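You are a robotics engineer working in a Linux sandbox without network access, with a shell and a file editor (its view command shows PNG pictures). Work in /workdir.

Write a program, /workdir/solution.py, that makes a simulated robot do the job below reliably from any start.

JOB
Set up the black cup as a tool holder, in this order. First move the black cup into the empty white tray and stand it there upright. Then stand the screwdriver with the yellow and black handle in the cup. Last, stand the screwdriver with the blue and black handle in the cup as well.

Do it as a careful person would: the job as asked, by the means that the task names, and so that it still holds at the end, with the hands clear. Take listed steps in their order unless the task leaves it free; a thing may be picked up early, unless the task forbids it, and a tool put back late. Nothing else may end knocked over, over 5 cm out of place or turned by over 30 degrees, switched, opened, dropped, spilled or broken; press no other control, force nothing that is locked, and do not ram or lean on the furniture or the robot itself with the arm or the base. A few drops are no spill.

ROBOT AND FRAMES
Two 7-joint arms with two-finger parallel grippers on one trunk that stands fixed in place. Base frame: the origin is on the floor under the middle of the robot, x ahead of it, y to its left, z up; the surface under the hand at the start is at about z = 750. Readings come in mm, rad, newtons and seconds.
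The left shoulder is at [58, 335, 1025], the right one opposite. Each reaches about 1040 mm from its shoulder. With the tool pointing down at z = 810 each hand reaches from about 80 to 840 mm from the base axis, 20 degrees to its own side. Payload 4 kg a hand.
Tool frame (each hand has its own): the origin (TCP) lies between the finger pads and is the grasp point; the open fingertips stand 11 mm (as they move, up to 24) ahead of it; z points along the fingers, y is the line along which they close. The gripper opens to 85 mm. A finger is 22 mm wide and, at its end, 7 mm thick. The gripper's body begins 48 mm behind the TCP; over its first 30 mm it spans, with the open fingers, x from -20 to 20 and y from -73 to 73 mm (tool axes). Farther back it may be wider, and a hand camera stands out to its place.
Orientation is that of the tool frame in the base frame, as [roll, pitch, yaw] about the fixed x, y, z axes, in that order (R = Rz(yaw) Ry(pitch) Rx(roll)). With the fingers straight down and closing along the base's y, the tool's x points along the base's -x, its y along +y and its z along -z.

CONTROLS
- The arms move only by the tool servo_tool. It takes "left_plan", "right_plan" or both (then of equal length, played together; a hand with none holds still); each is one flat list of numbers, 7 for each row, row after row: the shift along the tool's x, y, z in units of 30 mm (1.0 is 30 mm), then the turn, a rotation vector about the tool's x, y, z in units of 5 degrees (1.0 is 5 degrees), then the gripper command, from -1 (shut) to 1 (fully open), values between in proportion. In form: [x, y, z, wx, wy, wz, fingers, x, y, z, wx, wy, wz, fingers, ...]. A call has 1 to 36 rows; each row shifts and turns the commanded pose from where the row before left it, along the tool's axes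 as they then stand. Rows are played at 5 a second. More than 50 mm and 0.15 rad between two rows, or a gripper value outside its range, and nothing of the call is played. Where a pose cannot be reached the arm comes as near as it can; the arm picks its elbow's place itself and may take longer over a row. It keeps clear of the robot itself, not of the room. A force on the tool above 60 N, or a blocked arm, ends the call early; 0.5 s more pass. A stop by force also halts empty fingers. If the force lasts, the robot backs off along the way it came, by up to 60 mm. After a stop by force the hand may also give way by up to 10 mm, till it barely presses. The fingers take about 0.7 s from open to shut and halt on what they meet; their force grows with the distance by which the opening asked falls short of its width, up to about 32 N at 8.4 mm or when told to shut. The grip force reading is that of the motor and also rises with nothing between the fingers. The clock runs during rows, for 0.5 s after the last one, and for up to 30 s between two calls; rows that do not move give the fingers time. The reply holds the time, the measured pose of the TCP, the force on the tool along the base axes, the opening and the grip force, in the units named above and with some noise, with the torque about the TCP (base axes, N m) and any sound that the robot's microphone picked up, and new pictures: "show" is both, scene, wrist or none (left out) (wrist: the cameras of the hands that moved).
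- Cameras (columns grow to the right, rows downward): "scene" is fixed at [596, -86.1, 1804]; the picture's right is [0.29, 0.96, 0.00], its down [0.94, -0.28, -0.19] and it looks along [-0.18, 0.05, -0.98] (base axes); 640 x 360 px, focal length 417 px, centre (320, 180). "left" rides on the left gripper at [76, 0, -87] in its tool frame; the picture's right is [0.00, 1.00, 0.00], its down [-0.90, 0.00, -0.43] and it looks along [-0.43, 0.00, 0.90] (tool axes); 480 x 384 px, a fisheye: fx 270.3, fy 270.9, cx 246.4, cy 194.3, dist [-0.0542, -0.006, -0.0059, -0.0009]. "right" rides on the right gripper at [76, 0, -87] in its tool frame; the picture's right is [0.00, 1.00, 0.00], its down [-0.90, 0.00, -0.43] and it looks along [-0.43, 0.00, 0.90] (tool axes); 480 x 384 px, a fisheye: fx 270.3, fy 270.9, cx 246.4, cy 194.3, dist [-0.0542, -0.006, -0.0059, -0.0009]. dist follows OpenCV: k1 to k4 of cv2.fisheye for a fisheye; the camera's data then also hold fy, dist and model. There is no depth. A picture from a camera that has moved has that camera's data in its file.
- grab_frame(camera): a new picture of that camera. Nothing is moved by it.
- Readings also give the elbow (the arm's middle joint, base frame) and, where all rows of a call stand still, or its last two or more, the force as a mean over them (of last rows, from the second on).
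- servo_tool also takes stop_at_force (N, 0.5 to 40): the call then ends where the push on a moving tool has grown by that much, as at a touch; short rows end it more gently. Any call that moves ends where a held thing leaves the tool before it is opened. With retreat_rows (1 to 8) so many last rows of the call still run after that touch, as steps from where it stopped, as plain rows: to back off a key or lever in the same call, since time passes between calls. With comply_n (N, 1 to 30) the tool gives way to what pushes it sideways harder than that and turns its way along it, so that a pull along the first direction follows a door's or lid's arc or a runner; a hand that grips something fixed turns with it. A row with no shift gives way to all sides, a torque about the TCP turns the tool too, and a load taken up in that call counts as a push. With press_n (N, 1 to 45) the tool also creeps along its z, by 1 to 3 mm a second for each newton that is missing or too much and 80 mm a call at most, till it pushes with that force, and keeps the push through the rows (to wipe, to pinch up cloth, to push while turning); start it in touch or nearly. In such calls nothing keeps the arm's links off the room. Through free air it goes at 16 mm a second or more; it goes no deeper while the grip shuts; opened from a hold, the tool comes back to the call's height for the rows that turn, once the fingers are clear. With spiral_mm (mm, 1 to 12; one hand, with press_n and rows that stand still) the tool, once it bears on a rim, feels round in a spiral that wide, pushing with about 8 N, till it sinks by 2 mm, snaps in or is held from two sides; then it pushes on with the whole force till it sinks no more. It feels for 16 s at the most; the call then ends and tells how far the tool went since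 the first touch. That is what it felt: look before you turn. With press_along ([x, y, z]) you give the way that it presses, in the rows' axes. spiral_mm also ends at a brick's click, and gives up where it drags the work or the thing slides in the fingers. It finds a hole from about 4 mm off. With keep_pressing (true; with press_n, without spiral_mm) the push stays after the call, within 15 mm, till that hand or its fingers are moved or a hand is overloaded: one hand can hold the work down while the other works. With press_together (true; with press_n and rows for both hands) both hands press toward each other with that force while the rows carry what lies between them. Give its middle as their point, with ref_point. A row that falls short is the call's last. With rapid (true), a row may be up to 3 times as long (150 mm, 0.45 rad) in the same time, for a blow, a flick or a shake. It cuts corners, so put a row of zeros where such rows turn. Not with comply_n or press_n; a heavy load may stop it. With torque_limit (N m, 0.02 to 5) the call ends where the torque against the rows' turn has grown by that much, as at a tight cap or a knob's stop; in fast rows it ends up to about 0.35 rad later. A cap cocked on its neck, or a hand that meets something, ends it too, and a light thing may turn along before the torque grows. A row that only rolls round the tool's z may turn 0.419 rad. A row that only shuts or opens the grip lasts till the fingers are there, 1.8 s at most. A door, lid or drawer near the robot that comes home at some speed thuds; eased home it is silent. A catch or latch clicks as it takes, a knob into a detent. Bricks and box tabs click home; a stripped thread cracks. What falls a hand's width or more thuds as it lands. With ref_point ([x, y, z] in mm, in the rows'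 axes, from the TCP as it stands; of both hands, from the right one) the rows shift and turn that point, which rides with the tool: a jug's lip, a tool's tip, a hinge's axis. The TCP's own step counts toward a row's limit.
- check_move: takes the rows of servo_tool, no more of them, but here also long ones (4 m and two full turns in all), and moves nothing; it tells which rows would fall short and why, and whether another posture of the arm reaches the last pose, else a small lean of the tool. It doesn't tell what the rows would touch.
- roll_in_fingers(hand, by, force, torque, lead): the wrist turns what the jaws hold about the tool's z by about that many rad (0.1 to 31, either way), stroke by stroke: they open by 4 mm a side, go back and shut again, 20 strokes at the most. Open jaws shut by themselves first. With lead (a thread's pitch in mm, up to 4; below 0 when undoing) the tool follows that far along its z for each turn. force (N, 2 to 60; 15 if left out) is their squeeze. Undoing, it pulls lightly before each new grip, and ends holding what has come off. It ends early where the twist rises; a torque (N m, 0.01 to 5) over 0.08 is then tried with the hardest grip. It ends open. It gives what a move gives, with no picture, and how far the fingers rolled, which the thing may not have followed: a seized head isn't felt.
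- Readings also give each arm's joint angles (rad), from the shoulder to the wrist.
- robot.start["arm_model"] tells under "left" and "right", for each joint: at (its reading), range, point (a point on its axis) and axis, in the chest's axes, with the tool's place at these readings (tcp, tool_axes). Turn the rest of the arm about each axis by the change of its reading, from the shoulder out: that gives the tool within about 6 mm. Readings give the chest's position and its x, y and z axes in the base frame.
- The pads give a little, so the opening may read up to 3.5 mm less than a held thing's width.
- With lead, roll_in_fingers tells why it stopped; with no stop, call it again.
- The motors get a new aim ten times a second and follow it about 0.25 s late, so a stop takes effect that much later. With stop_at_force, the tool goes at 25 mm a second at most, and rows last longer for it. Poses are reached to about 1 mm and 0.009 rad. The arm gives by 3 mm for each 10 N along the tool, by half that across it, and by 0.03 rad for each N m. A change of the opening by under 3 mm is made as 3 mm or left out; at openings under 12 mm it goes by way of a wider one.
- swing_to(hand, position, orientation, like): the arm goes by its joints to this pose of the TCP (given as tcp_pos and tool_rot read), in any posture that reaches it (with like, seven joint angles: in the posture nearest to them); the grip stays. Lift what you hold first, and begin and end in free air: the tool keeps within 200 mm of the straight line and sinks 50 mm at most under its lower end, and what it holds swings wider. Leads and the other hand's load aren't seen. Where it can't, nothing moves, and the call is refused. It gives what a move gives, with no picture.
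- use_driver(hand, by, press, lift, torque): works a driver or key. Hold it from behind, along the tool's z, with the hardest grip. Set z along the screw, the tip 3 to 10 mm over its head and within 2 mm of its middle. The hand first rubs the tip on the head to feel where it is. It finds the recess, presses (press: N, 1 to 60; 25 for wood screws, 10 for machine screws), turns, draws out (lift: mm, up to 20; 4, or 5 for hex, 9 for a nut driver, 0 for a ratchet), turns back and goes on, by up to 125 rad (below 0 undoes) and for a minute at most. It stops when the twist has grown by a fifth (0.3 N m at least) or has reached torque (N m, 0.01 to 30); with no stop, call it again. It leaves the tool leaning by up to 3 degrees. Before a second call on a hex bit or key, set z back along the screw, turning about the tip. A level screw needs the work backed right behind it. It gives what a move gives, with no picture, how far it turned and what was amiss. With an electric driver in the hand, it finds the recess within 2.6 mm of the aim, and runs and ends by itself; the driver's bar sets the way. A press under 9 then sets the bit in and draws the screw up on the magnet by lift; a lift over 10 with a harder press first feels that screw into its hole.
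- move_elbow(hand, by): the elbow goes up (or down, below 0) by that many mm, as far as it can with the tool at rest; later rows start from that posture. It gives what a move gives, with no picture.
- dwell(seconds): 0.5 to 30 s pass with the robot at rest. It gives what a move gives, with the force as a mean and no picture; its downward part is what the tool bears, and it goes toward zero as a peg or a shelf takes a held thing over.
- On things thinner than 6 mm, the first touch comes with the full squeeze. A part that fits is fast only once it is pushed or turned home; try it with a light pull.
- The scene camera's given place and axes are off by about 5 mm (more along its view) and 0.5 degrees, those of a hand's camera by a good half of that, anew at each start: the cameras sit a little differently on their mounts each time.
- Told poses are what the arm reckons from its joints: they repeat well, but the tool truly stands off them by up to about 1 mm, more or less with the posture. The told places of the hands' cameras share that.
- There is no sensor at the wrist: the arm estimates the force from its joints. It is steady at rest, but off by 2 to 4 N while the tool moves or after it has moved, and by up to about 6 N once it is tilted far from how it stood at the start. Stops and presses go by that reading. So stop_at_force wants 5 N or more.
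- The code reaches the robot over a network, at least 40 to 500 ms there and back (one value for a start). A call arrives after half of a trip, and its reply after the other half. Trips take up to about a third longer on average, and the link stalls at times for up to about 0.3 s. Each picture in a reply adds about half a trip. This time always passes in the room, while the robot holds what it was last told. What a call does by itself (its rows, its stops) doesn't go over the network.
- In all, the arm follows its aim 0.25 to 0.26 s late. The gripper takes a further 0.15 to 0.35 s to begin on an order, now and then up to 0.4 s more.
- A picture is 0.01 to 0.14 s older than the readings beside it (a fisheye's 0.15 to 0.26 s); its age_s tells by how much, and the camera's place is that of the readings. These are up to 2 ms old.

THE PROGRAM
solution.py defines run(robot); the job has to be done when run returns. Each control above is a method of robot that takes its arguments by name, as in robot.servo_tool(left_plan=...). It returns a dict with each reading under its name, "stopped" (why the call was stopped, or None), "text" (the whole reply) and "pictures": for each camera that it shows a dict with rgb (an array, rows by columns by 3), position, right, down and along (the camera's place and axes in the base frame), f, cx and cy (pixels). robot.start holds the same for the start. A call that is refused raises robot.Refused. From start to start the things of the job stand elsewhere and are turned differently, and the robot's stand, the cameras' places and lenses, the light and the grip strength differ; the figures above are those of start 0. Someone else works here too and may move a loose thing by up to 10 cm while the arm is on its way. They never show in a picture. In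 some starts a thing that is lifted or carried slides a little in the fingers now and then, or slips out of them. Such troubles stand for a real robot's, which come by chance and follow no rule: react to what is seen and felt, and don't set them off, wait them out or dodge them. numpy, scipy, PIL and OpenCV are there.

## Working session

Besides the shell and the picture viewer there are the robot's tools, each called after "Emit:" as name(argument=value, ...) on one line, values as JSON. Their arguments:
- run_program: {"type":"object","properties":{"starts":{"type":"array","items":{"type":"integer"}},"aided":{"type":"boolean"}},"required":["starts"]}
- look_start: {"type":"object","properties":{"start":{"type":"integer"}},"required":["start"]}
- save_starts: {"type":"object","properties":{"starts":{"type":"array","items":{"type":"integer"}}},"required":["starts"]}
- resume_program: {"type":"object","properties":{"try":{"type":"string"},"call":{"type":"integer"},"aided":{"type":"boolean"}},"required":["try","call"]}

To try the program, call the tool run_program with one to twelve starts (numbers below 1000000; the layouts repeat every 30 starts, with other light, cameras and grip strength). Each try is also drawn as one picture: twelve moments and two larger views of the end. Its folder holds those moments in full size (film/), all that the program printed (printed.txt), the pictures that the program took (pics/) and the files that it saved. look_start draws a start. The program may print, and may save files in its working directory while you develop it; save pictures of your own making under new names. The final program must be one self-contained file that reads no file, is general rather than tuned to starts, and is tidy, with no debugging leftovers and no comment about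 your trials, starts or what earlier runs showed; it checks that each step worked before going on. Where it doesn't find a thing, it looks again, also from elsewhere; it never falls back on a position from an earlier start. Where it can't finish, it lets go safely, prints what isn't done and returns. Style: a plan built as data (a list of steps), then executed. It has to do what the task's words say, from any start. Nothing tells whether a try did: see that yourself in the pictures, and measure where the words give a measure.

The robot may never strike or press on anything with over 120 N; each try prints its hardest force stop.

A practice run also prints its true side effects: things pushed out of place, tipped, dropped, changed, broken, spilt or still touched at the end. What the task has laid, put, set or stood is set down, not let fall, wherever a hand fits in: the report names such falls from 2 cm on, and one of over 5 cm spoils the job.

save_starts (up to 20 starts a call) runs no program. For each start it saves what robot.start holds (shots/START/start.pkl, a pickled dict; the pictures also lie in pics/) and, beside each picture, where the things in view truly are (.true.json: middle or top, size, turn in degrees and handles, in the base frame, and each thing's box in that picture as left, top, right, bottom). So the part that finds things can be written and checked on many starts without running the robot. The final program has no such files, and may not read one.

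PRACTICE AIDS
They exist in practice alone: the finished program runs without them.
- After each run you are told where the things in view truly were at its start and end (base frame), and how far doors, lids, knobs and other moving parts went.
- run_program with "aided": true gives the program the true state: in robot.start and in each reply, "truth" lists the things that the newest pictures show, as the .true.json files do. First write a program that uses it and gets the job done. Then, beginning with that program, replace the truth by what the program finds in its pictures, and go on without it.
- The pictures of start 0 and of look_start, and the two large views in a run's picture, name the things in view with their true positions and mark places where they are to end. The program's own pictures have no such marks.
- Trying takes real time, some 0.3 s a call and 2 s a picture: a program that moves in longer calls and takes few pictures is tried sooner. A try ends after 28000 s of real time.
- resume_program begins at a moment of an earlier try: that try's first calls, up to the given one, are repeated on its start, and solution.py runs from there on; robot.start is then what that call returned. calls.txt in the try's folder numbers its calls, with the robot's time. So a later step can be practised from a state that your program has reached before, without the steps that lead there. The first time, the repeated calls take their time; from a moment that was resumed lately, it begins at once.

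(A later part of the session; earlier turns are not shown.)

```bash
cd /workdir && ls && wc -l src/*.py && cat dev/build.sh && cat src/10_head.py src/50_arm.py
```

```text
dev
mont.py
mont2.py
pics
runs
shots
solution.py
src
start0
tr.py
  152 src/10_head.py
   76 src/20_chain.py
   75 src/30_view.py
  278 src/35_find.py
   97 src/40_bench.py
  187 src/50_arm.py
  225 src/60_plan.py
  291 src/70_job.py
 1381 total
#!/bin/sh
cd /workdir
case "$1" in final) cat src/[0-9]*.py;; sab) cat src/[0-9]*.py dev/hook.py dev/sab.py;; *) cat src/[0-9]*.py dev/hook.py;; esac > solution.py
python3 -c "import solution" && wc -l solution.py
"""Stand the black cup in the white tray, then stand two screwdrivers in the cup.

Things are found by fitting their known shapes to the pictures.  Grasps and
postures are chosen with a model of the arms and of what stands on the bench.
Lengths are in mm and angles in rad, in the base frame unless said otherwise.
"""
from collections import namedtuple
from contextlib import suppress
from copy import copy
from itertools import product

import cv2
import numpy as np
from scipy import ndimage
from scipy.sparse import csgraph
from scipy.spatial.transform import Rotation

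UP = np.array([0.0, 0.0, 1.0])
HANDS = {"left": 1, "right": -1}
BENCH_Z = 750.0

CUP_HEIGHT, CUP_RIM, CUP_FOOT, CUP_WALL, CUP_FLOOR = 125.0, 64.5, 52.0, 2.5, 3.0
TRAY_HALF, TRAY_HEIGHT, TRAY_FLOOR = np.array([110.0, 80.0]), 30.0, 4.0

# A screwdriver, measured from its butt: coloured cap, black grip, coloured collar, shaft.
DRIVER_LENGTH = {"yellow": 204.0, "blue": 214.0}
CAP_END, COLLAR_START, HANDLE_END = 18.0, 80.0, 104.0
PROFILE = ([0, 2, 6, 12, 55, 80, 93, 101, 104, 104.1, 214], [7, 11, 15, 16.3, 15.8, 12.5, 13.3, 11, 6, 3, 3])
HANDLE_RADIUS, WAIST_RADIUS = 16.0, 13.5

# How one may lie, flat or propped on a rim: the height of its handle's middle and its slope toward the tip.
FLAT = (15.0, -0.035)
PROPPED = [(21.0, 0.14), (30.0, 0.35), (35.0, -0.17), (45.0, -0.14)]

FULL_GAP = 85.0
FINGERTIP = 24.0
CAMERA_AT, CAMERA_TILT = np.array([76.0, 0.0, -87.0]), 0.443

# The part of the bench that is searched and mapped.
GRID_CORNER, GRID_STEP, GRID_SHAPE = np.array([150.0, -800.0]), 4.0, (275, 400)

Pose = namedtuple("Pose", "p R")
Rod = namedtuple("Rod", "butt axis")
Tray = namedtuple("Tray", "centre yaw")


class Trouble(Exception):
    """A step did not go as planned and has to be taken up anew."""


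# ---------------------------------------------------------------- geometry

def unit(v):
    v = np.asarray(v, float)
    return v / np.maximum(np.linalg.norm(v, axis=-1, keepdims=True), 1e-9)


def heading(angle):
    """The level unit vector(s) at this angle from the base's x."""
    angle = np.asarray(angle, float)
    return np.stack([np.cos(angle), np.sin(angle), np.zeros_like(angle)], -1)


def turn(axis, angle):
    return Rotation.from_rotvec(np.multiply.outer(angle, axis)).as_matrix()


def turn_between(R, S):
    """The rotation vector that takes R to S, in R's own axes."""
    return Rotation.from_matrix(np.swapaxes(R, -1, -2) @ S).as_rotvec()


def axes(z, towards):
    """Tool axes with this z, and with x as near to `towards` as can be."""
    z = unit(z)
    x = unit(towards - z * np.dot(towards, z))
    return np.column_stack([x, np.cross(z, x), z])


def aimed(eye, target, roll=0.0):
    """The tool's pose that puts the hand's camera at `eye`, looking at `target`."""
    sight = unit(np.subtract(target, eye))
    R = axes(sight, turn(sight, roll) @ (-sight * [1, 1, 0] - [0.2, 0, 0])) @ turn(np.array([0.0, 1.0, 0.0]), CAMERA_TILT)
    return Pose(eye - R @ CAMERA_AT, R)


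def shifted(pose, by):
    return Pose(pose.p + by, pose.R)


def stacked(poses):
    return Pose(np.array([pose.p for pose in poses]), np.array([pose.R for pose in poses]))


def to_base(pose, points):
    """Tool-frame points in the base frame, for one pose or a stack of them."""
    return pose.p[..., None, :] + points @ np.swapaxes(pose.R, -1, -2)


def between(start, goals, step, angle):
    """Poses from `start` through all `goals`, no farther apart than `step` and `angle`."""
    poses = []
    for goal in goals:
        w = turn_between(start.R, goal.R)
        count = int(max(1, np.ceil(np.linalg.norm(goal.p - start.p) / step), np.ceil(np.linalg.norm(w) / angle)))
        for part in np.arange(1, count + 1) / count:
            poses.append(Pose(start.p + part * (goal.p - start.p), start.R @ turn(w, part)))
        start = goal
    return poses


def level_distance(a, b):
    return np.linalg.norm((np.asarray(a) - b)[..., :2], axis=-1)


def rod_balls(rod, colour):
    stations = np.r_[np.linspace(12, 92, 6), np.linspace(112, DRIVER_LENGTH[colour] - 3, 8)]
    return np.column_stack([rod.butt + stations[:, None] * rod.axis, np.interp(stations, *PROFILE)])


def cup_balls(foot):
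    ring = heading(np.linspace(0, 2 * np.pi, 20, endpoint=False))
    wall = [foot + (radius - 10) * ring + height * UP for radius, height in
            ((CUP_FOOT, 8), (CUP_FOOT + 3, 35), (CUP_FOOT + 6, 62), (CUP_RIM - 1, 90), (CUP_RIM, CUP_HEIGHT - 8))]
    core = [(*(foot + height * UP), 50.0) for height in (50, 75)]
    return np.vstack([np.pad(np.vstack(wall), ((0, 0), (0, 1)), constant_values=12.0), core])


def carried_balls(pose, balls):
    """Tool-frame balls in the base frame."""
    return np.column_stack([to_base(pose, balls[:, :3]), balls[:, 3]])


def hand_balls(gap):
    """The gripper, its camera and the wrist as balls (x, y, z, radius) in the tool frame."""
    back = 13.0 * (gap / FULL_GAP) ** 3
    balls = [(80, 0, -97, 18), (55, 0, -110, 9), (-42, 0, -92, 17), (-42, 0, -108, 17), (0, 0, -70, 25),
             (0, 0, -110, 40), (0, 0, -150, 40), (0, 0, -190, 40), (0, 0, -230, 42), (0, 0, -270, 50)]
    for side in (-1, 1):
        balls += [(x, side * (gap / 2 + 6), z - back, 7) for x in (-5, 5) for z in (17, 5, -7)]
        balls += [(x, side * (gap / 2 + y), z - back, 9) for x in (-6, 6) for y, z in ((6, -23), (22, -25))]
        balls += [(0, side * (gap / 4 + 38), -45 - back, 14), (0, side * 56, -66 - back, 14),
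                  (0, side * 22, -75, 24), (9, side * (gap / 4 + 10), -42, 12), (-9, side * (gap / 4 + 10), -42, 12),
                  (57, side * 28, -154, 24)]
    return np.array(balls, float)


def closing_balls(gap):
    """The open hand and all that its fingertips sweep as they close."""
    return np.vstack([hand_balls(gap), list(product((-5, 5), np.linspace(-gap / 2, gap / 2, 5), (17, 5), [7]))])


# ---------------------------------------------------------------- moving an arm

ROOM = 35.0
MAST_RADIUS = 25.0
WHOLE_HAND = np.array([(0, 0, -25, 72), (35, 0, -125, 80), (0, 0, -210, 45), (0, 0, -270, 50)], float)

# What a hand holds: its balls in the tool frame, and the tool's pose were it resting on the bench at the origin.
Load = namedtuple("Load", "name balls resting")


class Arm:
    """One arm with its gripper: its readings and its checked motions."""

    def __init__(self, robot, readings, name, bench):
        self.robot, self.readings, self.name, self.bench = robot, readings, name, bench
        self.side = HANDS[name]
        self.chain = Chain(robot.start["arm_model"][name], np.array(robot.start["chest position"]))
        self.other = None
        self.asked_gap = FULL_GAP
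        self.load = None
        self.is_down = False
        self.dead_ends = 0
        rest = aimed([230.0, 480.0 * self.side, 1230.0], [570.0, 60.0 * self.side, BENCH_Z])
        self.rest = self.chain.postures(stacked([rest]), self.q)[0][0]

    @property
    def pose(self):
        return Pose(np.array(self.readings[f"{self.name}_tcp_pos"], float),
                    Rotation.from_euler("xyz", self.readings[f"{self.name}_tool_rot"]).as_matrix())

    @property
    def q(self):
        return np.array(self.readings[f"{self.name}_joint angles"], float)

    @property
    def gap(self):
        return self.readings[f"{self.name}_finger_gap"]

    def rows(self, poses):
        rows, last = [], self.pose
        for pose in poses:
            rows.append([*(last.R.T @ (pose.p - last.p) / 30), *(np.degrees(turn_between(last.R, pose.R)) / 5),
                         2 * self.asked_gap / FULL_GAP - 1])
            last = pose
        return rows

    def play(self, rows, **options):
        """Play the rows; tell why they were stopped, if they were."""
        for first in range(0, len(rows), 36):
            plan = [float(value) for row in rows[first:first + 36] for value in row]
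            self.readings.update(self.robot.servo_tool(**{f"{self.name}_plan": plan}, **options))
            if self.readings["stopped"]:
                return self.readings["stopped"]
        return None

    def glide(self, *goals, step=25.0):
        """Go along straight lines through free air."""
        stopped = self.play(self.rows(between(self.pose, goals, step, 0.1)))
        if stopped or np.linalg.norm(self.pose.p - goals[-1].p) > 8:
            raise Trouble(f"the {self.name} hand did not arrive ({stopped or 'out of reach'})")

    def feel(self, *goals, step=5.0, force=8.0):
        """Go slowly through the goals; tell whether something was touched on the way."""
        self.is_down = True
        stopped = self.play(self.rows(between(self.pose, goals, step, 0.03)), stop_at_force=force)
        if self.load and not self.holds():
            raise Trouble(f"the {self.name} hand lost what it held")
        if not stopped and np.linalg.norm(self.pose.p - goals[-1].p) > 5:
            raise Trouble(f"the {self.name} hand did not arrive (out of reach)")
        return bool(stopped)

    def back_off(self):
        """Draw the hand back, if it is down among the things."""
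        if self.is_down:
            self.is_down = False
            self.glide(backed_off(self.pose, 110), step=15.0)

    def holds(self):
        return self.gap > 1.5

    def grip(self, gap):
        self.asked_gap = gap
        self.play(self.rows([self.pose] * 3))

    def balls(self, for_camera):
        """Balls round the arm as it stands; for its own camera only those round the fingers."""
        hand = hand_balls(self.gap)
        if for_camera == self.name:
            return carried_balls(self.pose, hand[hand[:, 2] > -80])
        points, radii = self.chain.balls(self.q[None], hand)
        return np.column_stack([points[0], radii])

    def clearance(self, q, tool_balls, without=()):
        """The least gap to the bench's things, the other arm and the mast at each of the postures."""
        points, radii = self.chain.balls(q, tool_balls)
        theirs, their_radii = self.other.chain.balls(self.other.q[None], WHOLE_HAND)
        apart = np.minimum((np.linalg.norm(points[:, :, None] - theirs[0], axis=-1) - their_radii).min(2),
                           level_distance(points, 0) - MAST_RADIUS)
        return np.minimum(self.bench.clearance(points, radii, without), (apart - radii).min(1) - 40)

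    def route(self, goal):
        """Postures that lead to the goal by straight, clear moves of the joints; None if there is no such way."""
        balls, without = hand_balls(max(self.gap, 30.0)), ()
        if self.load:
            balls, without = np.vstack([balls, self.load.balls]), (self.load.name,)
        stops = np.vstack([self.q, goal, self.detours(goal)])
        room = np.minimum(self.clearance(stops, balls, without), ROOM + 4) - 4
        parts = np.linspace(0, 1, 17)
        lengths = np.linalg.norm(stops[:, None] - stops, axis=-1) + 0.3 + (ROOM - room) / 20
        lengths += self.carrying_toll(stops) if self.load else 0
        lengths[2:][room[2:] < ROOM / 2] = np.inf

        def is_clear(a, b):
            gaps = self.clearance(stops[a] + parts[:, None] * (stops[b] - stops[a]), balls, without)
            return (gaps >= np.minimum(ROOM, np.minimum(room[a] + 60 * parts, room[b] + 60 * parts[::-1]))).all()

        for _ in range(400):
            _, before = csgraph.dijkstra(lengths, indices=0, return_predecessors=True)
            if before[1] < 0:
                break
            way = [1]
            while way[0] != 0:
                way.insert(0, before[way[0]])
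            blocked = [leg for leg in zip(way, way[1:]) if not is_clear(*leg)]
            if not blocked:
                return stops[way[1:]]
            lengths[tuple(zip(*blocked))] = np.inf
        return None

    def carrying_toll(self, stops):
        """A toll on the tool's way between any two postures: highest over fixtures and beyond the bench's edge."""
        q = np.linspace(stops[:, None], stops[None], 6)
        way = self.chain.forward(q.reshape(-1, 7))[0].p.reshape(*q.shape[:-1], 3)
        middles = (way[1:] + way[:-1]) / 2
        exposed = np.minimum(self.bench.from_fixtures(middles), self.bench.from_front(middles)) < 45
        return (np.linalg.norm(np.diff(way, axis=0), axis=-1) * (1 + 4 * exposed)).sum(0) / 300

    def detours(self, goal):
        """Postures off the straight way to the goal: some with the tool on a straight line, most with it higher."""
        rng = np.random.default_rng(self.dead_ends)
        parts = np.clip(rng.uniform(-0.2, 1.2, (120, 1)), 0, 1)
        straight = self.q + parts * (goal - self.q)
        pose, (first, last) = self.chain.forward(straight)[0], self.chain.forward(np.array([self.q, goal]))[0].p
        places = pose.p + rng.normal([-30, 0, 100], 60, pose.p.shape)
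        places[::3] = (first + parts * (last - first) + rng.normal([0, 0, 30], 35, pose.p.shape))[::3]
        vias, good = self.chain.solve(Pose(places, turn(rng.normal(size=places.shape), 0.12) @ pose.R), straight)
        return vias[good]

    def first_in_reach(self, choices):
        """The first of these choices to whose posture there is a clear way; None if there is none."""
        return next((choice for choice in choices[:8] if self.route(choice.q) is not None), None)

    def swing(self, goal):
        """Go to a posture, in pieces short enough that the way is the one that was checked."""
        if np.abs(goal - self.q).max() < 0.02:
            return
        way = self.route(goal)
        if way is None:
            self.dead_ends += 1
            raise Trouble(f"the {self.name} arm has no clear way")
        self.is_down = False
        for end in way:
            start = self.q
            count = int(np.ceil(np.abs((end - start) * [1, 1, 1, 1, 0.7, 0.7, 0.4]).max() / 0.9))
            for part in np.arange(1, count + 1) / count:
                self.swing_straight(start + part * (end - start))
                if self.load and not self.holds():
                    raise Trouble(f"the {self.name} hand lost what it held")

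    def swing_straight(self, q):
        """Go to a posture near by; if the joints won't, take the tool along the same way by rows."""
        way = [Pose(*parts) for parts in zip(*self.chain.forward(np.linspace(self.q, q, 7)[1:])[0])]
        try:
            self.readings.update(self.robot.swing_to(
                hand=self.name, position=way[-1].p.tolist(), like=q.tolist(),
                orientation=Rotation.from_matrix(way[-1].R).as_euler("xyz").tolist()))
        except self.robot.Refused:
            self.glide(*way)
        if self.readings["stopped"]:
            raise Trouble(f"the {self.name} arm was stopped ({self.readings['stopped']})")

    def park(self):
        self.swing(self.rest)
        if self.asked_gap < FULL_GAP:
            self.grip(FULL_GAP)
```

```bash
cd /workdir && cat src/70_job.py
```

```text
# ---------------------------------------------------------------- the job

ATTEMPTS = 18

# Spots of the bench to look down on when something is not found.
LOOKOUTS = [np.array([x, y, BENCH_Z]) for x, y in ((520, 0), (500, 330), (500, -330), (850, 0), (720, 330))]


class Job:
    """Looks at the bench and moves the cup and the screwdrivers."""

    def __init__(self, robot):
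        self.robot = robot
        self.bench = Bench()
        self.readings = dict(robot.start)
        self.arms = {name: Arm(robot, self.readings, name, self.bench) for name in HANDS}
        self.arms["left"].other, self.arms["right"].other = self.arms["right"], self.arms["left"]
        self.tried = []

    # -- looking

    def look(self, *cameras):
        return [View(self.robot.grab_frame(camera=camera)["pictures"][camera],
                     np.vstack([arm.balls(camera) for arm in self.arms.values()])) for camera in cameras]

    def look_down(self, spot):
        """The view of a hand's camera from above this spot, if an arm can take it there."""
        choice = choose_lookout(self.arms.values(), spot)
        if choice is None:
            return []
        choice.arm.swing(choice.q)
        views = self.look(choice.arm.name)
        choice.arm.park()
        return views

    def find_holder(self, views):
        """Note where the fixtures, the cup and the tray are."""
        bench = self.bench
        if bench.tester is None:
            fixtures = find_fixture(views, TESTER_HALF, BENCH_Z + 35, -1), find_fixture(views, BOARDS_HALF, BENCH_Z + 18, 1)
            if any(middle is None for middle in fixtures):
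                return
            bench.set_fixtures(*fixtures)
        bench.cup = find_cup(views, BENCH_Z)
        bench.tray = find_tray(views if bench.cup is None else [view.without(cup_balls(bench.cup)) for view in views])
        if bench.cup_is_in_tray():
            bench.cup[2] += TRAY_FLOOR

    def find_screwdrivers(self, views, sure):
        """Note where the screwdrivers are: in the cup, or else on the bench."""
        bench = self.bench
        standing = {colour: find_standing(views, colour, bench.cup) for colour in DRIVER_LENGTH}
        bench.rods = {colour: rod for colour, rod in standing.items() if rod}
        views = [view.without(np.vstack([cup_balls(bench.cup), bench.rod_balls()])) for view in views]
        for colour in DRIVER_LENGTH:
            rod = standing[colour] or find_lying(views, colour, bench.is_open, [FLAT], sure)
            if rod:
                bench.rods[colour] = rod

    def survey(self):
        """Find all things: with the arms drawn back, from above the tray, and from elsewhere if some don't show."""
        bench = self.bench
        for arm in self.arms.values():
            arm.park()
        views = self.look("scene", *HANDS)
        self.find_holder(views)
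        spots = ([] if bench.tray is None else [bench.tray.centre]) + LOOKOUTS
        for spot, sure in zip(spots, np.linspace(0.68, 0.4, len(spots))):
            views += self.look_down(spot)
            self.find_holder(views)
            if bench.cup is not None and bench.tray is not None:
                self.find_screwdrivers(views, sure)
                if len(bench.rods) == len(DRIVER_LENGTH):
                    return

    def see_cup(self, views, within, steady=0.0):
        """Note where the cup is now, unless within `steady` of where it was; tell how far it has moved."""
        cup = find_cup(views, self.bench.cup[2], self.bench.cup)
        moved = np.inf if cup is None else level_distance(cup, self.bench.cup)
        if moved > within:
            raise Trouble("the cup is not where it was")
        if moved > steady:
            self.bench.cup = cup
        return moved

    def screwdriver_stayed(self, arm, colour, within):
        """Note where the lying screwdriver is now, from the hand's camera; tell whether that is where it was."""
        before = self.bench.rods[colour]
        rod = find_lying(self.look(arm.name), colour, lambda points: level_distance(points, before.butt) < 260,
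                         [FLAT, *PROPPED], 0.5)
        if rod is None:
            raise Trouble(f"the {colour} screwdriver is not where it was")
        self.bench.rods[colour] = rod
        return max(level_distance(rod.butt + 50 * rod.axis, before.butt + 50 * before.axis),
                   100 * level_distance(rod.axis, before.axis)) < within

    # -- the cup

    def pick_cup(self):
        bench = self.bench
        if bench.cup is None or bench.tray is None:
            raise Trouble("the cup or the tray is not to be seen")
        _, arm, q, _, kind = choose_cup_grasp(self.arms.values(), bench, self.tried)
        self.tried.append(kind)
        arm.grip(CUP_GAP)
        arm.swing(q)
        self.see_cup(self.look(arm.name), 45)
        arm.glide(backed_off(rim_grasp(bench.cup, *kind), CLOSE_HOVER))
        self.see_cup(self.look(arm.name), 20)
        if arm.feel(rim_grasp(bench.cup, *kind)):
            raise Trouble("the fingers met something on the way to the cup's wall")
        bench.cup_was_set_down = False
        arm.grip(0.0)
        if not 1.5 < arm.gap < 10:
            raise Trouble("the fingers did not close on the cup's wall")
        pose, balls = arm.pose, cup_balls(bench.cup)
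        arm.load = Load("cup", np.column_stack([(balls[:, :3] - pose.p) @ pose.R, balls[:, 3]]),
                        shifted(pose, BENCH_Z * UP - bench.cup))
        return arm, pose.R.T @ (bench.cup - pose.p)

    def move_cup(self):
        """Take the cup by its wall, carry it over the tray and set it down there."""
        bench = self.bench
        arm, held = self.pick_cup()

        def foot():
            return arm.pose.p + arm.pose.R @ held

        for _ in range(4):
            paths = (cup_carry(arm, arm.q, arm.pose, foot(), way) for way in cup_ways(bench, foot()))
            path = next(filter(None, paths), None)
            if path is None:
                raise Trouble("the tray is out of the hand's reach")
            arm.glide(path[0], step=12.0)
            arm.glide(*path[1:], step=20.0)
            self.see_tray(arm)
            if level_distance(foot(), bench.tray.centre) > 25:
                continue
            down = shifted(arm.pose, bench.tray.centre + TRAY_FLOOR * UP - foot())
            arm.glide(shifted(down, (CARRY_HEIGHT - TRAY_FLOOR) * UP))
            touched = arm.feel(shifted(down, -12 * UP), step=3.0, force=6.0)
            self.see_tray(arm)
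            bench.cup = np.r_[foot()[:2], BENCH_Z + TRAY_FLOOR]
            if touched and foot()[2] < BENCH_Z + 15 and bench.cup_is_in_tray():
                bench.cup_was_set_down = True
                return self.let_go(arm, CUP_GAP)
        raise Trouble("the cup did not come to stand in the tray")

    def see_tray(self, arm):
        """Note where the tray is now, if it has clearly moved, looking past the cup in the hand."""
        views = [view.without(carried_balls(arm.pose, arm.load.balls)) for view in self.look("scene", *HANDS)]
        tray = find_tray(views, self.bench.tray.centre)
        if tray is None:
            raise Trouble("the tray is not to be seen")
        if level_distance(tray.centre, self.bench.tray.centre) > 20:
            self.bench.tray = tray

    # -- the screwdrivers

    def reach_screwdriver(self, colour):
        """Bring a hand close over the screwdriver, and see that it lies still."""
        rods = self.bench.rods
        if colour not in rods:
            raise Trouble(f"the {colour} screwdriver is not to be seen")
        _, arm, q, _, grasp = choose_grasp(self.arms.values(), rods[colour], colour, self.tried)
        self.tried.append(grasp)
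        arm.grip(grasp.gap)
        arm.swing(q)
        if self.screwdriver_stayed(arm, colour, 30):
            arm.glide(lifted(grasp_pose(rods[colour], grasp), CLOSE_HOVER))
            if self.screwdriver_stayed(arm, colour, 10):
                return arm, grasp
        raise Trouble(f"the {colour} screwdriver has moved")

    def pick_screwdriver(self, colour):
        arm, grasp = self.reach_screwdriver(colour)
        rod = self.bench.rods[colour]
        pose, balls = grasp_pose(rod, grasp), closing_balls(grasp.gap)
        if self.bench.clearance(to_base(pose, balls[:, :3]), balls[:, 3], ("top", colour)) < -6:
            raise Trouble(f"there is no room for the fingers beside the {colour} screwdriver")
        if arm.feel(pose):
            raise Trouble(f"the fingers met something on the way to the {colour} screwdriver")
        arm.grip(0.0)
        if not arm.holds() or abs(arm.gap - 2 * np.interp(grasp.station, *PROFILE)) > 8:
            raise Trouble(f"the fingers did not close on the {colour} screwdriver")
        held = in_tool(arm.pose, rod)
        held = Rod(held.butt * [1, 0, 1], unit(held.axis * [1, 0, 1]))
        arm.load = Load(colour, rod_balls(held, colour), grasp_pose(single(lying_rods(np.zeros((1, 3)))), grasp))
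        del self.bench.rods[colour]
        arm.glide(lifted(arm.pose, 110), step=15.0)
        if grasp.station > HANDLE_END:
            raise Trouble(f"the {colour} screwdriver needs another grasp")
        return arm, held

    def see_held(self, arm, held):
        """The screwdriver in the tool frame: as it was taken, unless it shows to have slid."""
        colour = arm.load.name
        slide = find_slide(self.look(arm.name)[0], arm.pose, colour, held)
        if slide is None:
            raise Trouble(f"the {colour} screwdriver does not sit right in the fingers")
        if abs(slide) > 12:
            held = Rod(held.butt + slide * held.axis, held.axis)
            arm.load = arm.load._replace(balls=rod_balls(held, colour))
        return held

    def stand_screwdriver(self, colour):
        """Take the screwdriver by its handle, lower it tip first on to the cup's floor and lean it on the rim."""
        bench = self.bench
        arm, held = self.pick_screwdriver(colour)

        def cup_stayed():
            balls = np.vstack([bench.rod_balls(), carried_balls(arm.pose, arm.load.balls)])
            return self.see_cup([view.without(balls) for view in self.look("scene", arm.other.name)], 150, steady=25) < 25

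        for _ in range(3):
            held = self.see_held(arm, held)
            choice = arm.first_in_reach(standings(arm, colour, held))
            if choice is None:
                raise Trouble(f"the {colour} screwdriver needs another grasp")
            arm.swing(choice.q)
            held = self.see_held(arm, held)
            if not cup_stayed():
                continue
            way = standing_way(bench.cup, colour, held, *choice.kind)
            arm.glide(way.above)
            if not arm.feel(way.inside) and cup_stayed():
                touched = arm.feel(way.aside, shifted(way.on_floor, -25 * UP), step=3.0, force=6.0)
                height = arm.pose.p[2] - way.on_floor.p[2]
                if touched and height < 20:
                    arm.glide(shifted(way.leaning, height * UP), step=3.0)
                    bench.rods[colour] = Rod(to_base(arm.pose, held.butt[None])[0], arm.pose.R @ held.axis)
                    return self.let_go(arm, LET_GO_GAP)
            arm.glide(way.above, step=12.0)
        raise Trouble(f"the {colour} screwdriver did not reach the cup's floor")

    # -- letting go

    def let_go(self, arm, gap):
        arm.load = None
        arm.grip(gap)
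        arm.back_off()

    def lay_down(self, arm):
        """Lower what the hand holds on to a free place of the bench or, with no way to one, on to what is below."""
        with suppress(Trouble):
            arm.glide(shifted(arm.pose, 60 * UP), step=12.0)
        place = arm.first_in_reach(resting_places(arm))
        if place:
            arm.swing(place.q)
        goal = place.pose if place else shifted(arm.pose, (BENCH_Z - arm.pose.p[2]) * UP)
        arm.feel(shifted(goal, -15 * UP), step=3.0, force=6.0)

    def clear_hands(self):
        """Set down what a hand still holds, and draw the hands back from the bench."""
        for arm in self.arms.values():
            if arm.load:
                arm.grip(0.0)
                if arm.holds() and arm.pose.p[2] > arm.load.resting.p[2] + 10:
                    self.lay_down(arm)
            if arm.asked_gap == 0.0:
                self.let_go(arm, max(CUP_GAP, arm.gap + 20))
            arm.back_off()


Step = namedtuple("Step", "task is_done do")

PLAN = [
    Step("stand the black cup in the white tray",
         lambda bench: bench.cup_was_set_down and bench.cup_is_in_tray(), lambda job: job.move_cup()),
    Step("stand the yellow and black screwdriver in the cup",
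         lambda bench: bench.stands_in_cup("yellow"), lambda job: job.stand_screwdriver("yellow")),
    Step("stand the blue and black screwdriver in the cup",
         lambda bench: bench.stands_in_cup("blue"), lambda job: job.stand_screwdriver("blue")),
]


def run(robot):
    job = Job(robot)
    to_do = PLAN
    for attempts_left in range(ATTEMPTS, -1, -1):
        try:
            job.clear_hands()
            job.survey()
            to_do = [step for step in PLAN if not step.is_done(job.bench)]
            if not to_do or not attempts_left:
                break
            print(f"Next: {to_do[0].task}.")
            to_do[0].do(job)
        except (Trouble, robot.Refused) as trouble:
            print(f"Trouble: {trouble}.")
    print("Not done: " + "; ".join(step.task for step in to_do) + "." if to_do else "The job is done.")
```

```bash
cd /workdir && cat src/40_bench.py src/60_plan.py
```

```text
# ---------------------------------------------------------------- what stands on the bench

FAR = 3000.0
TESTER_HALF, BOARDS_HALF = (60.0, 148.0), (90.0, 112.0)
TESTER_FROM_FRONT = 365.0

# Boxes (least x, most x, least y, most y, top) measured from the middle of the tester and of the board tray.
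AROUND_TESTER = {
    "tester": (-62, 62, -150, 150, 800),
    "its hood": (-58, 58, -70, 144, 870),
    "the hood's handle": (-40, -20, -15, 90, 898),
    "control box": (-64, 50, 675, FAR, 825),
    "conveyor": (25, FAR, 655, FAR, 1010),
    "machine": (60, FAR, -FAR, -110, 990),
    "its hose": (20, FAR, -FAR, -165, 960),
    "cabinet": (-15, FAR, -FAR, -300, FAR),
    "its door": (-130, FAR, -FAR, -400, FAR),
}
AROUND_BOARDS = {"board tray": (-91, 91, -113, 113, 775), "boards": (-80, 80, -100, 100, 812)}


class Bench:
    """Where the things were last seen, and how far any ball keeps from them."""

    def __init__(self):
        self.cup = None
        self.cup_was_set_down = False
        self.tray = None
        self.rods = {}
        self.tester = None
        self.boxes = np.array([[480.0, FAR, -FAR, FAR, 1010.0]])

    def set_fixtures(self, tester, boards):
        self.tester = tester
        self.boxes = np.array([np.add(box, [x, x, y, y, 0]) for (x, y), boxes in
                               ((tester, AROUND_TESTER), (boards, AROUND_BOARDS)) for box in boxes.values()])

    def to_fixtures(self, points):
        x, y, z = np.moveaxis(points[..., None], -2, 0)
        x0, x1, y0, y1, top = self.boxes.T
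        return box_distance(np.maximum(x0 - x, x - x1), np.maximum(y0 - y, y - y1), z - top).min(-1)

    def to_cup(self, points):
        height = points[..., 2] - self.cup[2]
        wall = np.interp(height, [0, 90, CUP_HEIGHT], [CUP_FOOT, CUP_RIM - 2, CUP_RIM]) - CUP_WALL / 2
        return np.hypot(level_distance(points, self.cup) - wall, np.maximum(height - CUP_HEIGHT, 0)) - CUP_WALL / 2

    def beyond_tray(self, points):
        """How far the points lie beyond the tray's ends and beyond its sides; below 0 within them."""
        return np.moveaxis(np.abs((points - self.tray.centre) @ turn(UP, self.tray.yaw))[..., :2] - TRAY_HALF, -1, 0)

    def to_tray(self, points):
        wall = np.abs(box_distance(*self.beyond_tray(points)) + 2)
        return box_distance(wall - 2, points[..., 2] - BENCH_Z - TRAY_HEIGHT)

    def clearance(self, points, radii, without=()):
        """The least gap between the balls (last axis) and all that is not named in `without`."""
        gaps = {"top": points[..., 2] - BENCH_Z, "fixtures": self.to_fixtures(points)}
        gaps.update({colour: to_rod(points, rod, colour) for colour, rod in self.rods.items()})
        if self.cup is not None:
            gaps["cup"] = self.to_cup(points)
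        if self.tray is not None:
            gaps["tray"] = self.to_tray(points)
        return (np.min([gap for name, gap in gaps.items() if name not in without], 0) - radii).min(-1)

    def rod_balls(self):
        return np.vstack([np.zeros((0, 4))] + [rod_balls(rod, colour) for colour, rod in self.rods.items()])

    def from_front(self, points):
        return points[..., 0] - self.tester[0] + TESTER_FROM_FRONT

    def from_fixtures(self, points):
        """How far the places of the bench's top under these points are from the fixtures."""
        return self.to_fixtures(points * [1, 1, 0] + (BENCH_Z + 5) * UP)

    def is_open(self, points):
        """Whether a handle may lie at these places: free of fixtures, and on the bench or jutting over its edge."""
        return (self.from_fixtures(points) > -5) & (self.from_front(points) > -80) & (self.from_front(points) < 780)

    def cup_is_in_tray(self):
        return self.cup is not None and self.tray is not None and self.beyond_tray(self.cup).max() < -CUP_FOOT

    def stands_in_cup(self, colour):
        return colour in self.rods and self.rods[colour].axis[2] < -0.7


def box_distance(*beyond):
    """The distance to a box from how far a point is beyond each pair of its faces; below 0 inside."""
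    beyond = np.array(beyond)
    return np.linalg.norm(np.maximum(beyond, 0), axis=0) + np.minimum(beyond.max(0), 0)


def to_rod(points, rod, colour):
    station = np.clip((points - rod.butt) @ rod.axis, 10, DRIVER_LENGTH[colour])
    return np.linalg.norm(points - rod.butt - station[..., None] * rod.axis, axis=-1) - np.interp(station, *PROFILE)


# ---------------------------------------------------------------- choosing grasps and ways

CUP_GAP, LET_GO_GAP = 44.0, 50.0
HOVER, CLOSE_HOVER = 75.0, 45.0
CARRY_HEIGHT = 60.0
LOOKOUT_HEIGHT = 425.0
OVER_RIM = CUP_HEIGHT + 25.0
ENTRY_LEAN, LEAN = np.radians([3, 10])

# A grasp of a lying screwdriver at a station along it: the tool tilts toward the tip and rolls to the side;
# `way` is 1 with the camera toward the tip; `gap` is the opening on the way down.
Grasp = namedtuple("Grasp", "station gap tilt way roll")
Choice = namedtuple("Choice", "cost arm q pose kind")
Standing = namedtuple("Standing", "above inside aside on_floor leaning")


def screwdriver_grasps():
    """All grasps with their costs.  Those of the shaft only serve to fetch a screwdriver out of a tight place."""
    rolls = {0: 0.0, -12: 0.6, 12: 0.6, -24: 1.5, 24: 1.5}
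    handle = product({42: 0.0, 58: 0.6, 22: 2.0}.items(), {56: 0.0, 44: 1.0}.items(),
                     {(45, 1): 0.0, (38, 1): 0.1, (30, 1): 0.3, (20, 1): 0.6, (10, 1): 0.9, (0, 1): 1.2, (-12, 1): 1.8,
                      (28, -1): 0.7, (15, -1): 0.9, (0, -1): 1.2, (-12, -1): 1.8}.items(), rolls.items())
    shaft = product({122: 1.0, 150: 1.5, 180: 2.5}.items(), {26: 0.0, 16: 2.0}.items(),
                    [((tilt, way), abs(tilt) / 40) for tilt in (-30, -15, 0, 15, 30) for way in (-1, 1)],
                    {**rolls, -36: 2.0, 36: 2.0}.items())
    grasps = {}
    for parts in [*handle, *shaft]:
        (station, gap, (tilt, way), roll), costs = zip(*parts)
        grasps[Grasp(station, gap, np.radians(tilt), way, np.radians(roll))] = sum(costs)
    return grasps


GRASPS = screwdriver_grasps()


def lifted(pose, by=HOVER):
    """The pose raised, with no move across the fingers."""
    across = pose.R[:, 1]
    return shifted(pose, by * unit(UP - across[2] * across))


def backed_off(pose, by=HOVER):
    """The pose drawn back and up, with no move across the fingers."""
    return shifted(pose, by * unit(lifted(pose, 1.0).p - pose.p - pose.R[:, 2]))


def options(arm, kinds, hovers, poses, costs, balls, without, least_gap):
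    """The poses that the arm can go straight to from their hovers, with the hover's posture; the best first."""
    room = arm.bench.clearance(to_base(stacked(poses), balls[:, :3]), balls[:, 3], without)
    worth = [i for i in np.argsort(costs + crowding(room)) if room[i] > least_gap]
    if not worth:
        return []
    q, good = arm.chain.postures(stacked([hovers[i] for i in worth]), arm.q)
    end, reached, strain = arm.chain.follow(q, [stacked([poses[i] for i in worth])])
    gap = np.minimum(arm.clearance(end, balls, without), arm.clearance((q + end) / 2, balls, without))
    cost = np.asarray(costs)[worth] + strain + 0.08 * np.abs(q - arm.q).max(1) + crowding(gap)
    return best_first(Choice(cost[k], arm, q[k], poses[i], kinds[i])
                      for k, i in enumerate(worth) if good[k] and reached[k] and gap[k] > least_gap)


def crowding(gap):
    return 4 * np.exp(-np.maximum(gap, -20) / 8)


def best_first(choices):
    return sorted(choices, key=lambda choice: choice.cost)


def choose_lookout(arms, spot):
    """The best posture from which a hand's camera looks down on this spot of the bench; None if there is none."""
    kinds = list(product(np.radians(np.arange(0, 360, 45)), (20.0, 100.0, 200.0)))
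    poses = [aimed(spot + [-back, 0, LOOKOUT_HEIGHT], spot + 40 * UP, roll) for roll, back in kinds]
    found = [options(arm, kinds, poses, poses, [back / 80 for _, back in kinds], hand_balls(FULL_GAP), (), 40) for arm in arms]
    return min(sum(found, []), key=lambda choice: choice.cost, default=None)


def rim_grasp(cup, angle, tilt, way):
    """A pinch of the cup's wall, the tool leaning by `tilt` along the rim with its camera on top."""
    out, along = heading(angle), way * heading(angle + np.pi / 2)
    depth = min(6.0, 15 * np.cos(tilt) - 13.5 * np.sin(tilt) - 3)
    p = cup + (CUP_RIM - 2.5) * out - 11 * np.sin(tilt) * along + (CUP_HEIGHT - depth) * UP
    return Pose(p, axes(np.sin(tilt) * along - np.cos(tilt) * UP, along))


def cup_ways(bench, start):
    """Corners of ways for the cup's foot from `start` to over the tray; those that are low and short first."""
    vias = on_plane(np.vstack([(start + bench.tray.centre)[:2] / 2,
                               lattice(np.arange(400, 950, 40), np.arange(-280, 300, 40))]), 0.0)
    parts = np.linspace(0, 1, 14)[:, None]
    ways = []
    for height, toll in ((CARRY_HEIGHT, 0.0), (100.0, 100.0), (175.0, 300.0)):
        first, last = np.r_[start[:2], BENCH_Z + height], np.r_[bench.tray.centre[:2], BENCH_Z + height]
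        vias[:, 2] = BENCH_Z + height
        path = np.concatenate([first + parts * (vias[:, None] - first), last + parts * (vias[:, None] - last)], 1)
        x0, x1, y0, y1, _ = bench.boxes[bench.boxes[:, 4] > BENCH_Z + height - 25].T
        x, y = path[..., :1], path[..., 1:2]
        gap = box_distance(np.maximum(x0 - x, x - x1), np.maximum(y0 - y, y - y1)).min(-1) - CUP_RIM
        wanted = np.minimum(25, np.minimum(gap[:, :1], gap[:, 14:15]))
        legs = level_distance(vias, first), level_distance(vias, last)
        cost = toll + legs[0] + legs[1] + 0.1 * np.abs(legs[0] - legs[1]) + 20 * np.maximum(wanted - gap, 0).sum(1)
        ways.append((cost.min(), [first, vias[cost.argmin()].copy(), last]))
    return [corners for _, corners in sorted(ways, key=lambda way: way[0])]


def cup_carry(arm, q, grasp, foot, way):
    """The poses that take the cup, held by `grasp` and with this foot, along the way with least strain; or None."""
    first, via, last = way
    low = np.r_[last[:2], BENCH_Z + TRAY_FLOOR]
    stops = [(first, 0), ((first + via) / 2, 0.25), (via, 0.5), ((via + last) / 2, 0.75), (last, 1), (low, 1)]
    yaws = np.radians(np.arange(-120, 121, 15))
    paths = [[Pose(to + turn(UP, part * yaw) @ (grasp.p - foot), turn(UP, part * yaw) @ grasp.R) for to, part in stops]
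             for yaw in yaws]
    q, good, cost = np.tile(q, (len(yaws), 1)), True, 0.3 * yaws ** 2
    for leg in zip(*paths):
        q, reached, strain = arm.chain.follow(q, [stacked(leg)])
        gap = arm.clearance(q, hand_balls(CUP_GAP), ("cup",))
        good, cost = good & reached & (gap > 0), cost + (strain + crowding(gap)) / 3
    return paths[np.where(good, cost, np.inf).argmin()][:-1] if good.any() else None


def choose_cup_grasp(arms, bench, tried):
    """The best pinch of the cup's rim from which the tray can be reached."""
    kinds = list(product(np.radians(np.arange(0, 360, 15)), np.radians([0, 15, 25, 35, 42, 48, 53, 58, 63]), (-1, 1)))
    poses = [rim_grasp(bench.cup, *kind) for kind in kinds]
    hovers = [backed_off(pose) for pose in poses]
    costs = [2.5 * kind[1] ** 2 + 0.5 * tried.count(kind) for kind in kinds]
    found = [options(arm, kinds, hovers, poses, costs, hand_balls(CUP_GAP), ("cup",), 2) for arm in arms]
    for way, choice in product(cup_ways(bench, bench.cup), best_first(sum(found, []))[:40]):
        q = choice.arm.chain.follow(choice.q[None], [stacked([choice.pose])])[0][0]
        if cup_carry(choice.arm, q, choice.pose, bench.cup, way):
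            return choice
    raise Trouble("no hand can take the cup to the tray")


def grasp_pose(rod, grasp):
    """The tool's pose for this grasp: as deep as the bench lets the fingertips go."""
    down = turn(rod.axis, grasp.roll) @ axes(rod.axis, -UP)[:, 0]
    R = axes(np.sin(grasp.tilt) * rod.axis + np.cos(grasp.tilt) * down, grasp.way * rod.axis)
    middle = rod.butt + grasp.station * rod.axis
    tips_below = np.abs(R[2]) @ [11, grasp.gap / 2 + 3, FINGERTIP]
    reach = max((BENCH_Z + 3 + tips_below - middle[2]) / -R[2, 2], 8.0)
    return Pose(middle - reach * R[:, 2], R)


def in_tool(pose, rod):
    return Rod(pose.R.T @ (rod.butt - pose.p), pose.R.T @ rod.axis)


def hidden_bands(pose, rod):
    """How many of the handle's two coloured bands are out of the picture, or behind the palm, just over this pose."""
    butt, axis = in_tool(lifted(pose, CLOSE_HOVER), rod)
    x, _, z = (butt + np.array([[9.0], [92.0]]) * axis - CAMERA_AT).T
    below_centre = np.arctan2(-x, z) - CAMERA_TILT
    return ((below_centre < -0.64) | (below_centre > 0.52)).sum()


def standing_way(cup, colour, held, angle, roll):
    """The tool's poses that stand the held screwdriver in the cup.

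    It goes in at the middle and ends leaning toward `angle`, its handle just short of the rim.
    With no `roll` the hand is on its upper side.
    """
    toward = heading(angle)
    aside = resting_radius(LEAN) - 2 - (CUP_HEIGHT - CUP_FLOOR) * np.tan(LEAN)

    def tip_at(out, up, lean=ENTRY_LEAN):
        axis = -np.sin(lean) * toward - np.cos(lean) * UP
        R = axes(axis, turn(axis, roll) @ toward) @ axes(held.axis, UP).T
        return Pose(cup + out * toward + (CUP_FLOOR + up) * UP - DRIVER_LENGTH[colour] * axis - R @ held.butt, R)

    return Standing(tip_at(0, OVER_RIM), tip_at(0, 85), tip_at(aside, 45), tip_at(aside, 0), tip_at(aside, 0, LEAN))


def standings(arm, colour, held):
    """Ways to stand the held screwdriver in the cup, clear of one that is there already; the best first."""
    bench = arm.bench
    kinds = list(product(np.radians(np.arange(0, 360, 15)), np.radians([0, -30, 30, -60, 60, -90, 90])))
    stages = Standing(*zip(*(standing_way(bench.cup, colour, held, *kind) for kind in kinds)))
    balls = np.vstack([rod_balls(held, colour)[:-2], hand_balls(LET_GO_GAP)])
    beside = np.min([bench.clearance(to_base(stacked(poses), balls[:, :3]), balls[:, 3], ("top", "tray", "cup", colour))
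                     for poses in stages], 0)
    costs = np.array([0.5 * roll ** 2 for _, roll in kinds]) + crowding(beside)
    return options(arm, kinds, stages.above, stages.leaning, costs, hand_balls(LET_GO_GAP), (colour,), 3)


def choose_grasp(arms, rod, colour, tried):
    """The best grasp of a lying screwdriver; much rather one from which it can be stood in the cup."""
    poses = {grasp: grasp_pose(rod, grasp) for grasp in GRASPS}
    grasps = {grasp: cost + tried.count(grasp) + 4 * hidden_bands(poses[grasp], rod) for grasp, cost in GRASPS.items()}
    found = []
    for arm, gap in product(arms, {grasp.gap for grasp in grasps}):
        kinds = [grasp for grasp in grasps if grasp.gap == gap and in_tool(poses[grasp], rod._replace(
            butt=rod.butt + grasp.station * rod.axis)).butt[2] < FINGERTIP - 2.5]
        found += options(arm, kinds, [lifted(poses[kind]) for kind in kinds], [poses[kind] for kind in kinds],
                         [grasps[kind] for kind in kinds], closing_balls(gap), ("top", colour), -2)
    if not found:
        raise Trouble(f"no hand can get at the {colour} screwdriver")
    whole = [choice._replace(cost=choice.cost + 6) for choice in found]
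    for choice in [choice for choice in best_first(found) if choice.kind.station < HANDLE_END][:12]:
        if choice.cost + 0.5 < best_first(whole)[0].cost:
            ends = standings(choice.arm, colour, in_tool(choice.pose, rod))
            whole += [choice._replace(cost=choice.cost + end.cost) for end in ends[:1]]
    return best_first(whole)[0]


def resting_places(arm):
    """Free places on the bench for what the arm holds, turned so that it is easy to take again; the best first."""
    bench, load = arm.bench, arm.load
    spots = lattice(bench.tester[0] + np.arange(-270, 200, 40), arm.side * np.arange(-100, 500, 40),
                    np.radians(np.arange(-180, 180, 30)))
    spin = turn(UP, spots[:, 2])
    poses = Pose(on_plane(spots, 0.0) + spin @ load.resting.p, spin @ load.resting.R)
    points = to_base(poses, load.balls[:, :3])
    gap = bench.clearance(points, load.balls[:, 3], ("top", load.name))
    on_bench = (bench.from_front(points) > 45).all(1)
    if bench.tray is not None:
        on_bench &= (bench.beyond_tray(points).max(0) > 0).all(1)
    costs = (crowding(gap - 20) + 1 - np.cos(spots[:, 2] + arm.side * np.radians(80))
             + level_distance(spots, [bench.tester[0] - 190, 300 * arm.side, 0]) / 300)
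    best = [i for i in np.argsort(costs) if on_bench[i] and gap[i] > 15][:150]
    poses = [Pose(poses.p[i], poses.R[i]) for i in best]
    return options(arm, best, [lifted(pose) for pose in poses], poses, costs[best],
                   hand_balls(LET_GO_GAP), ("top", load.name), 10) if best else []
```

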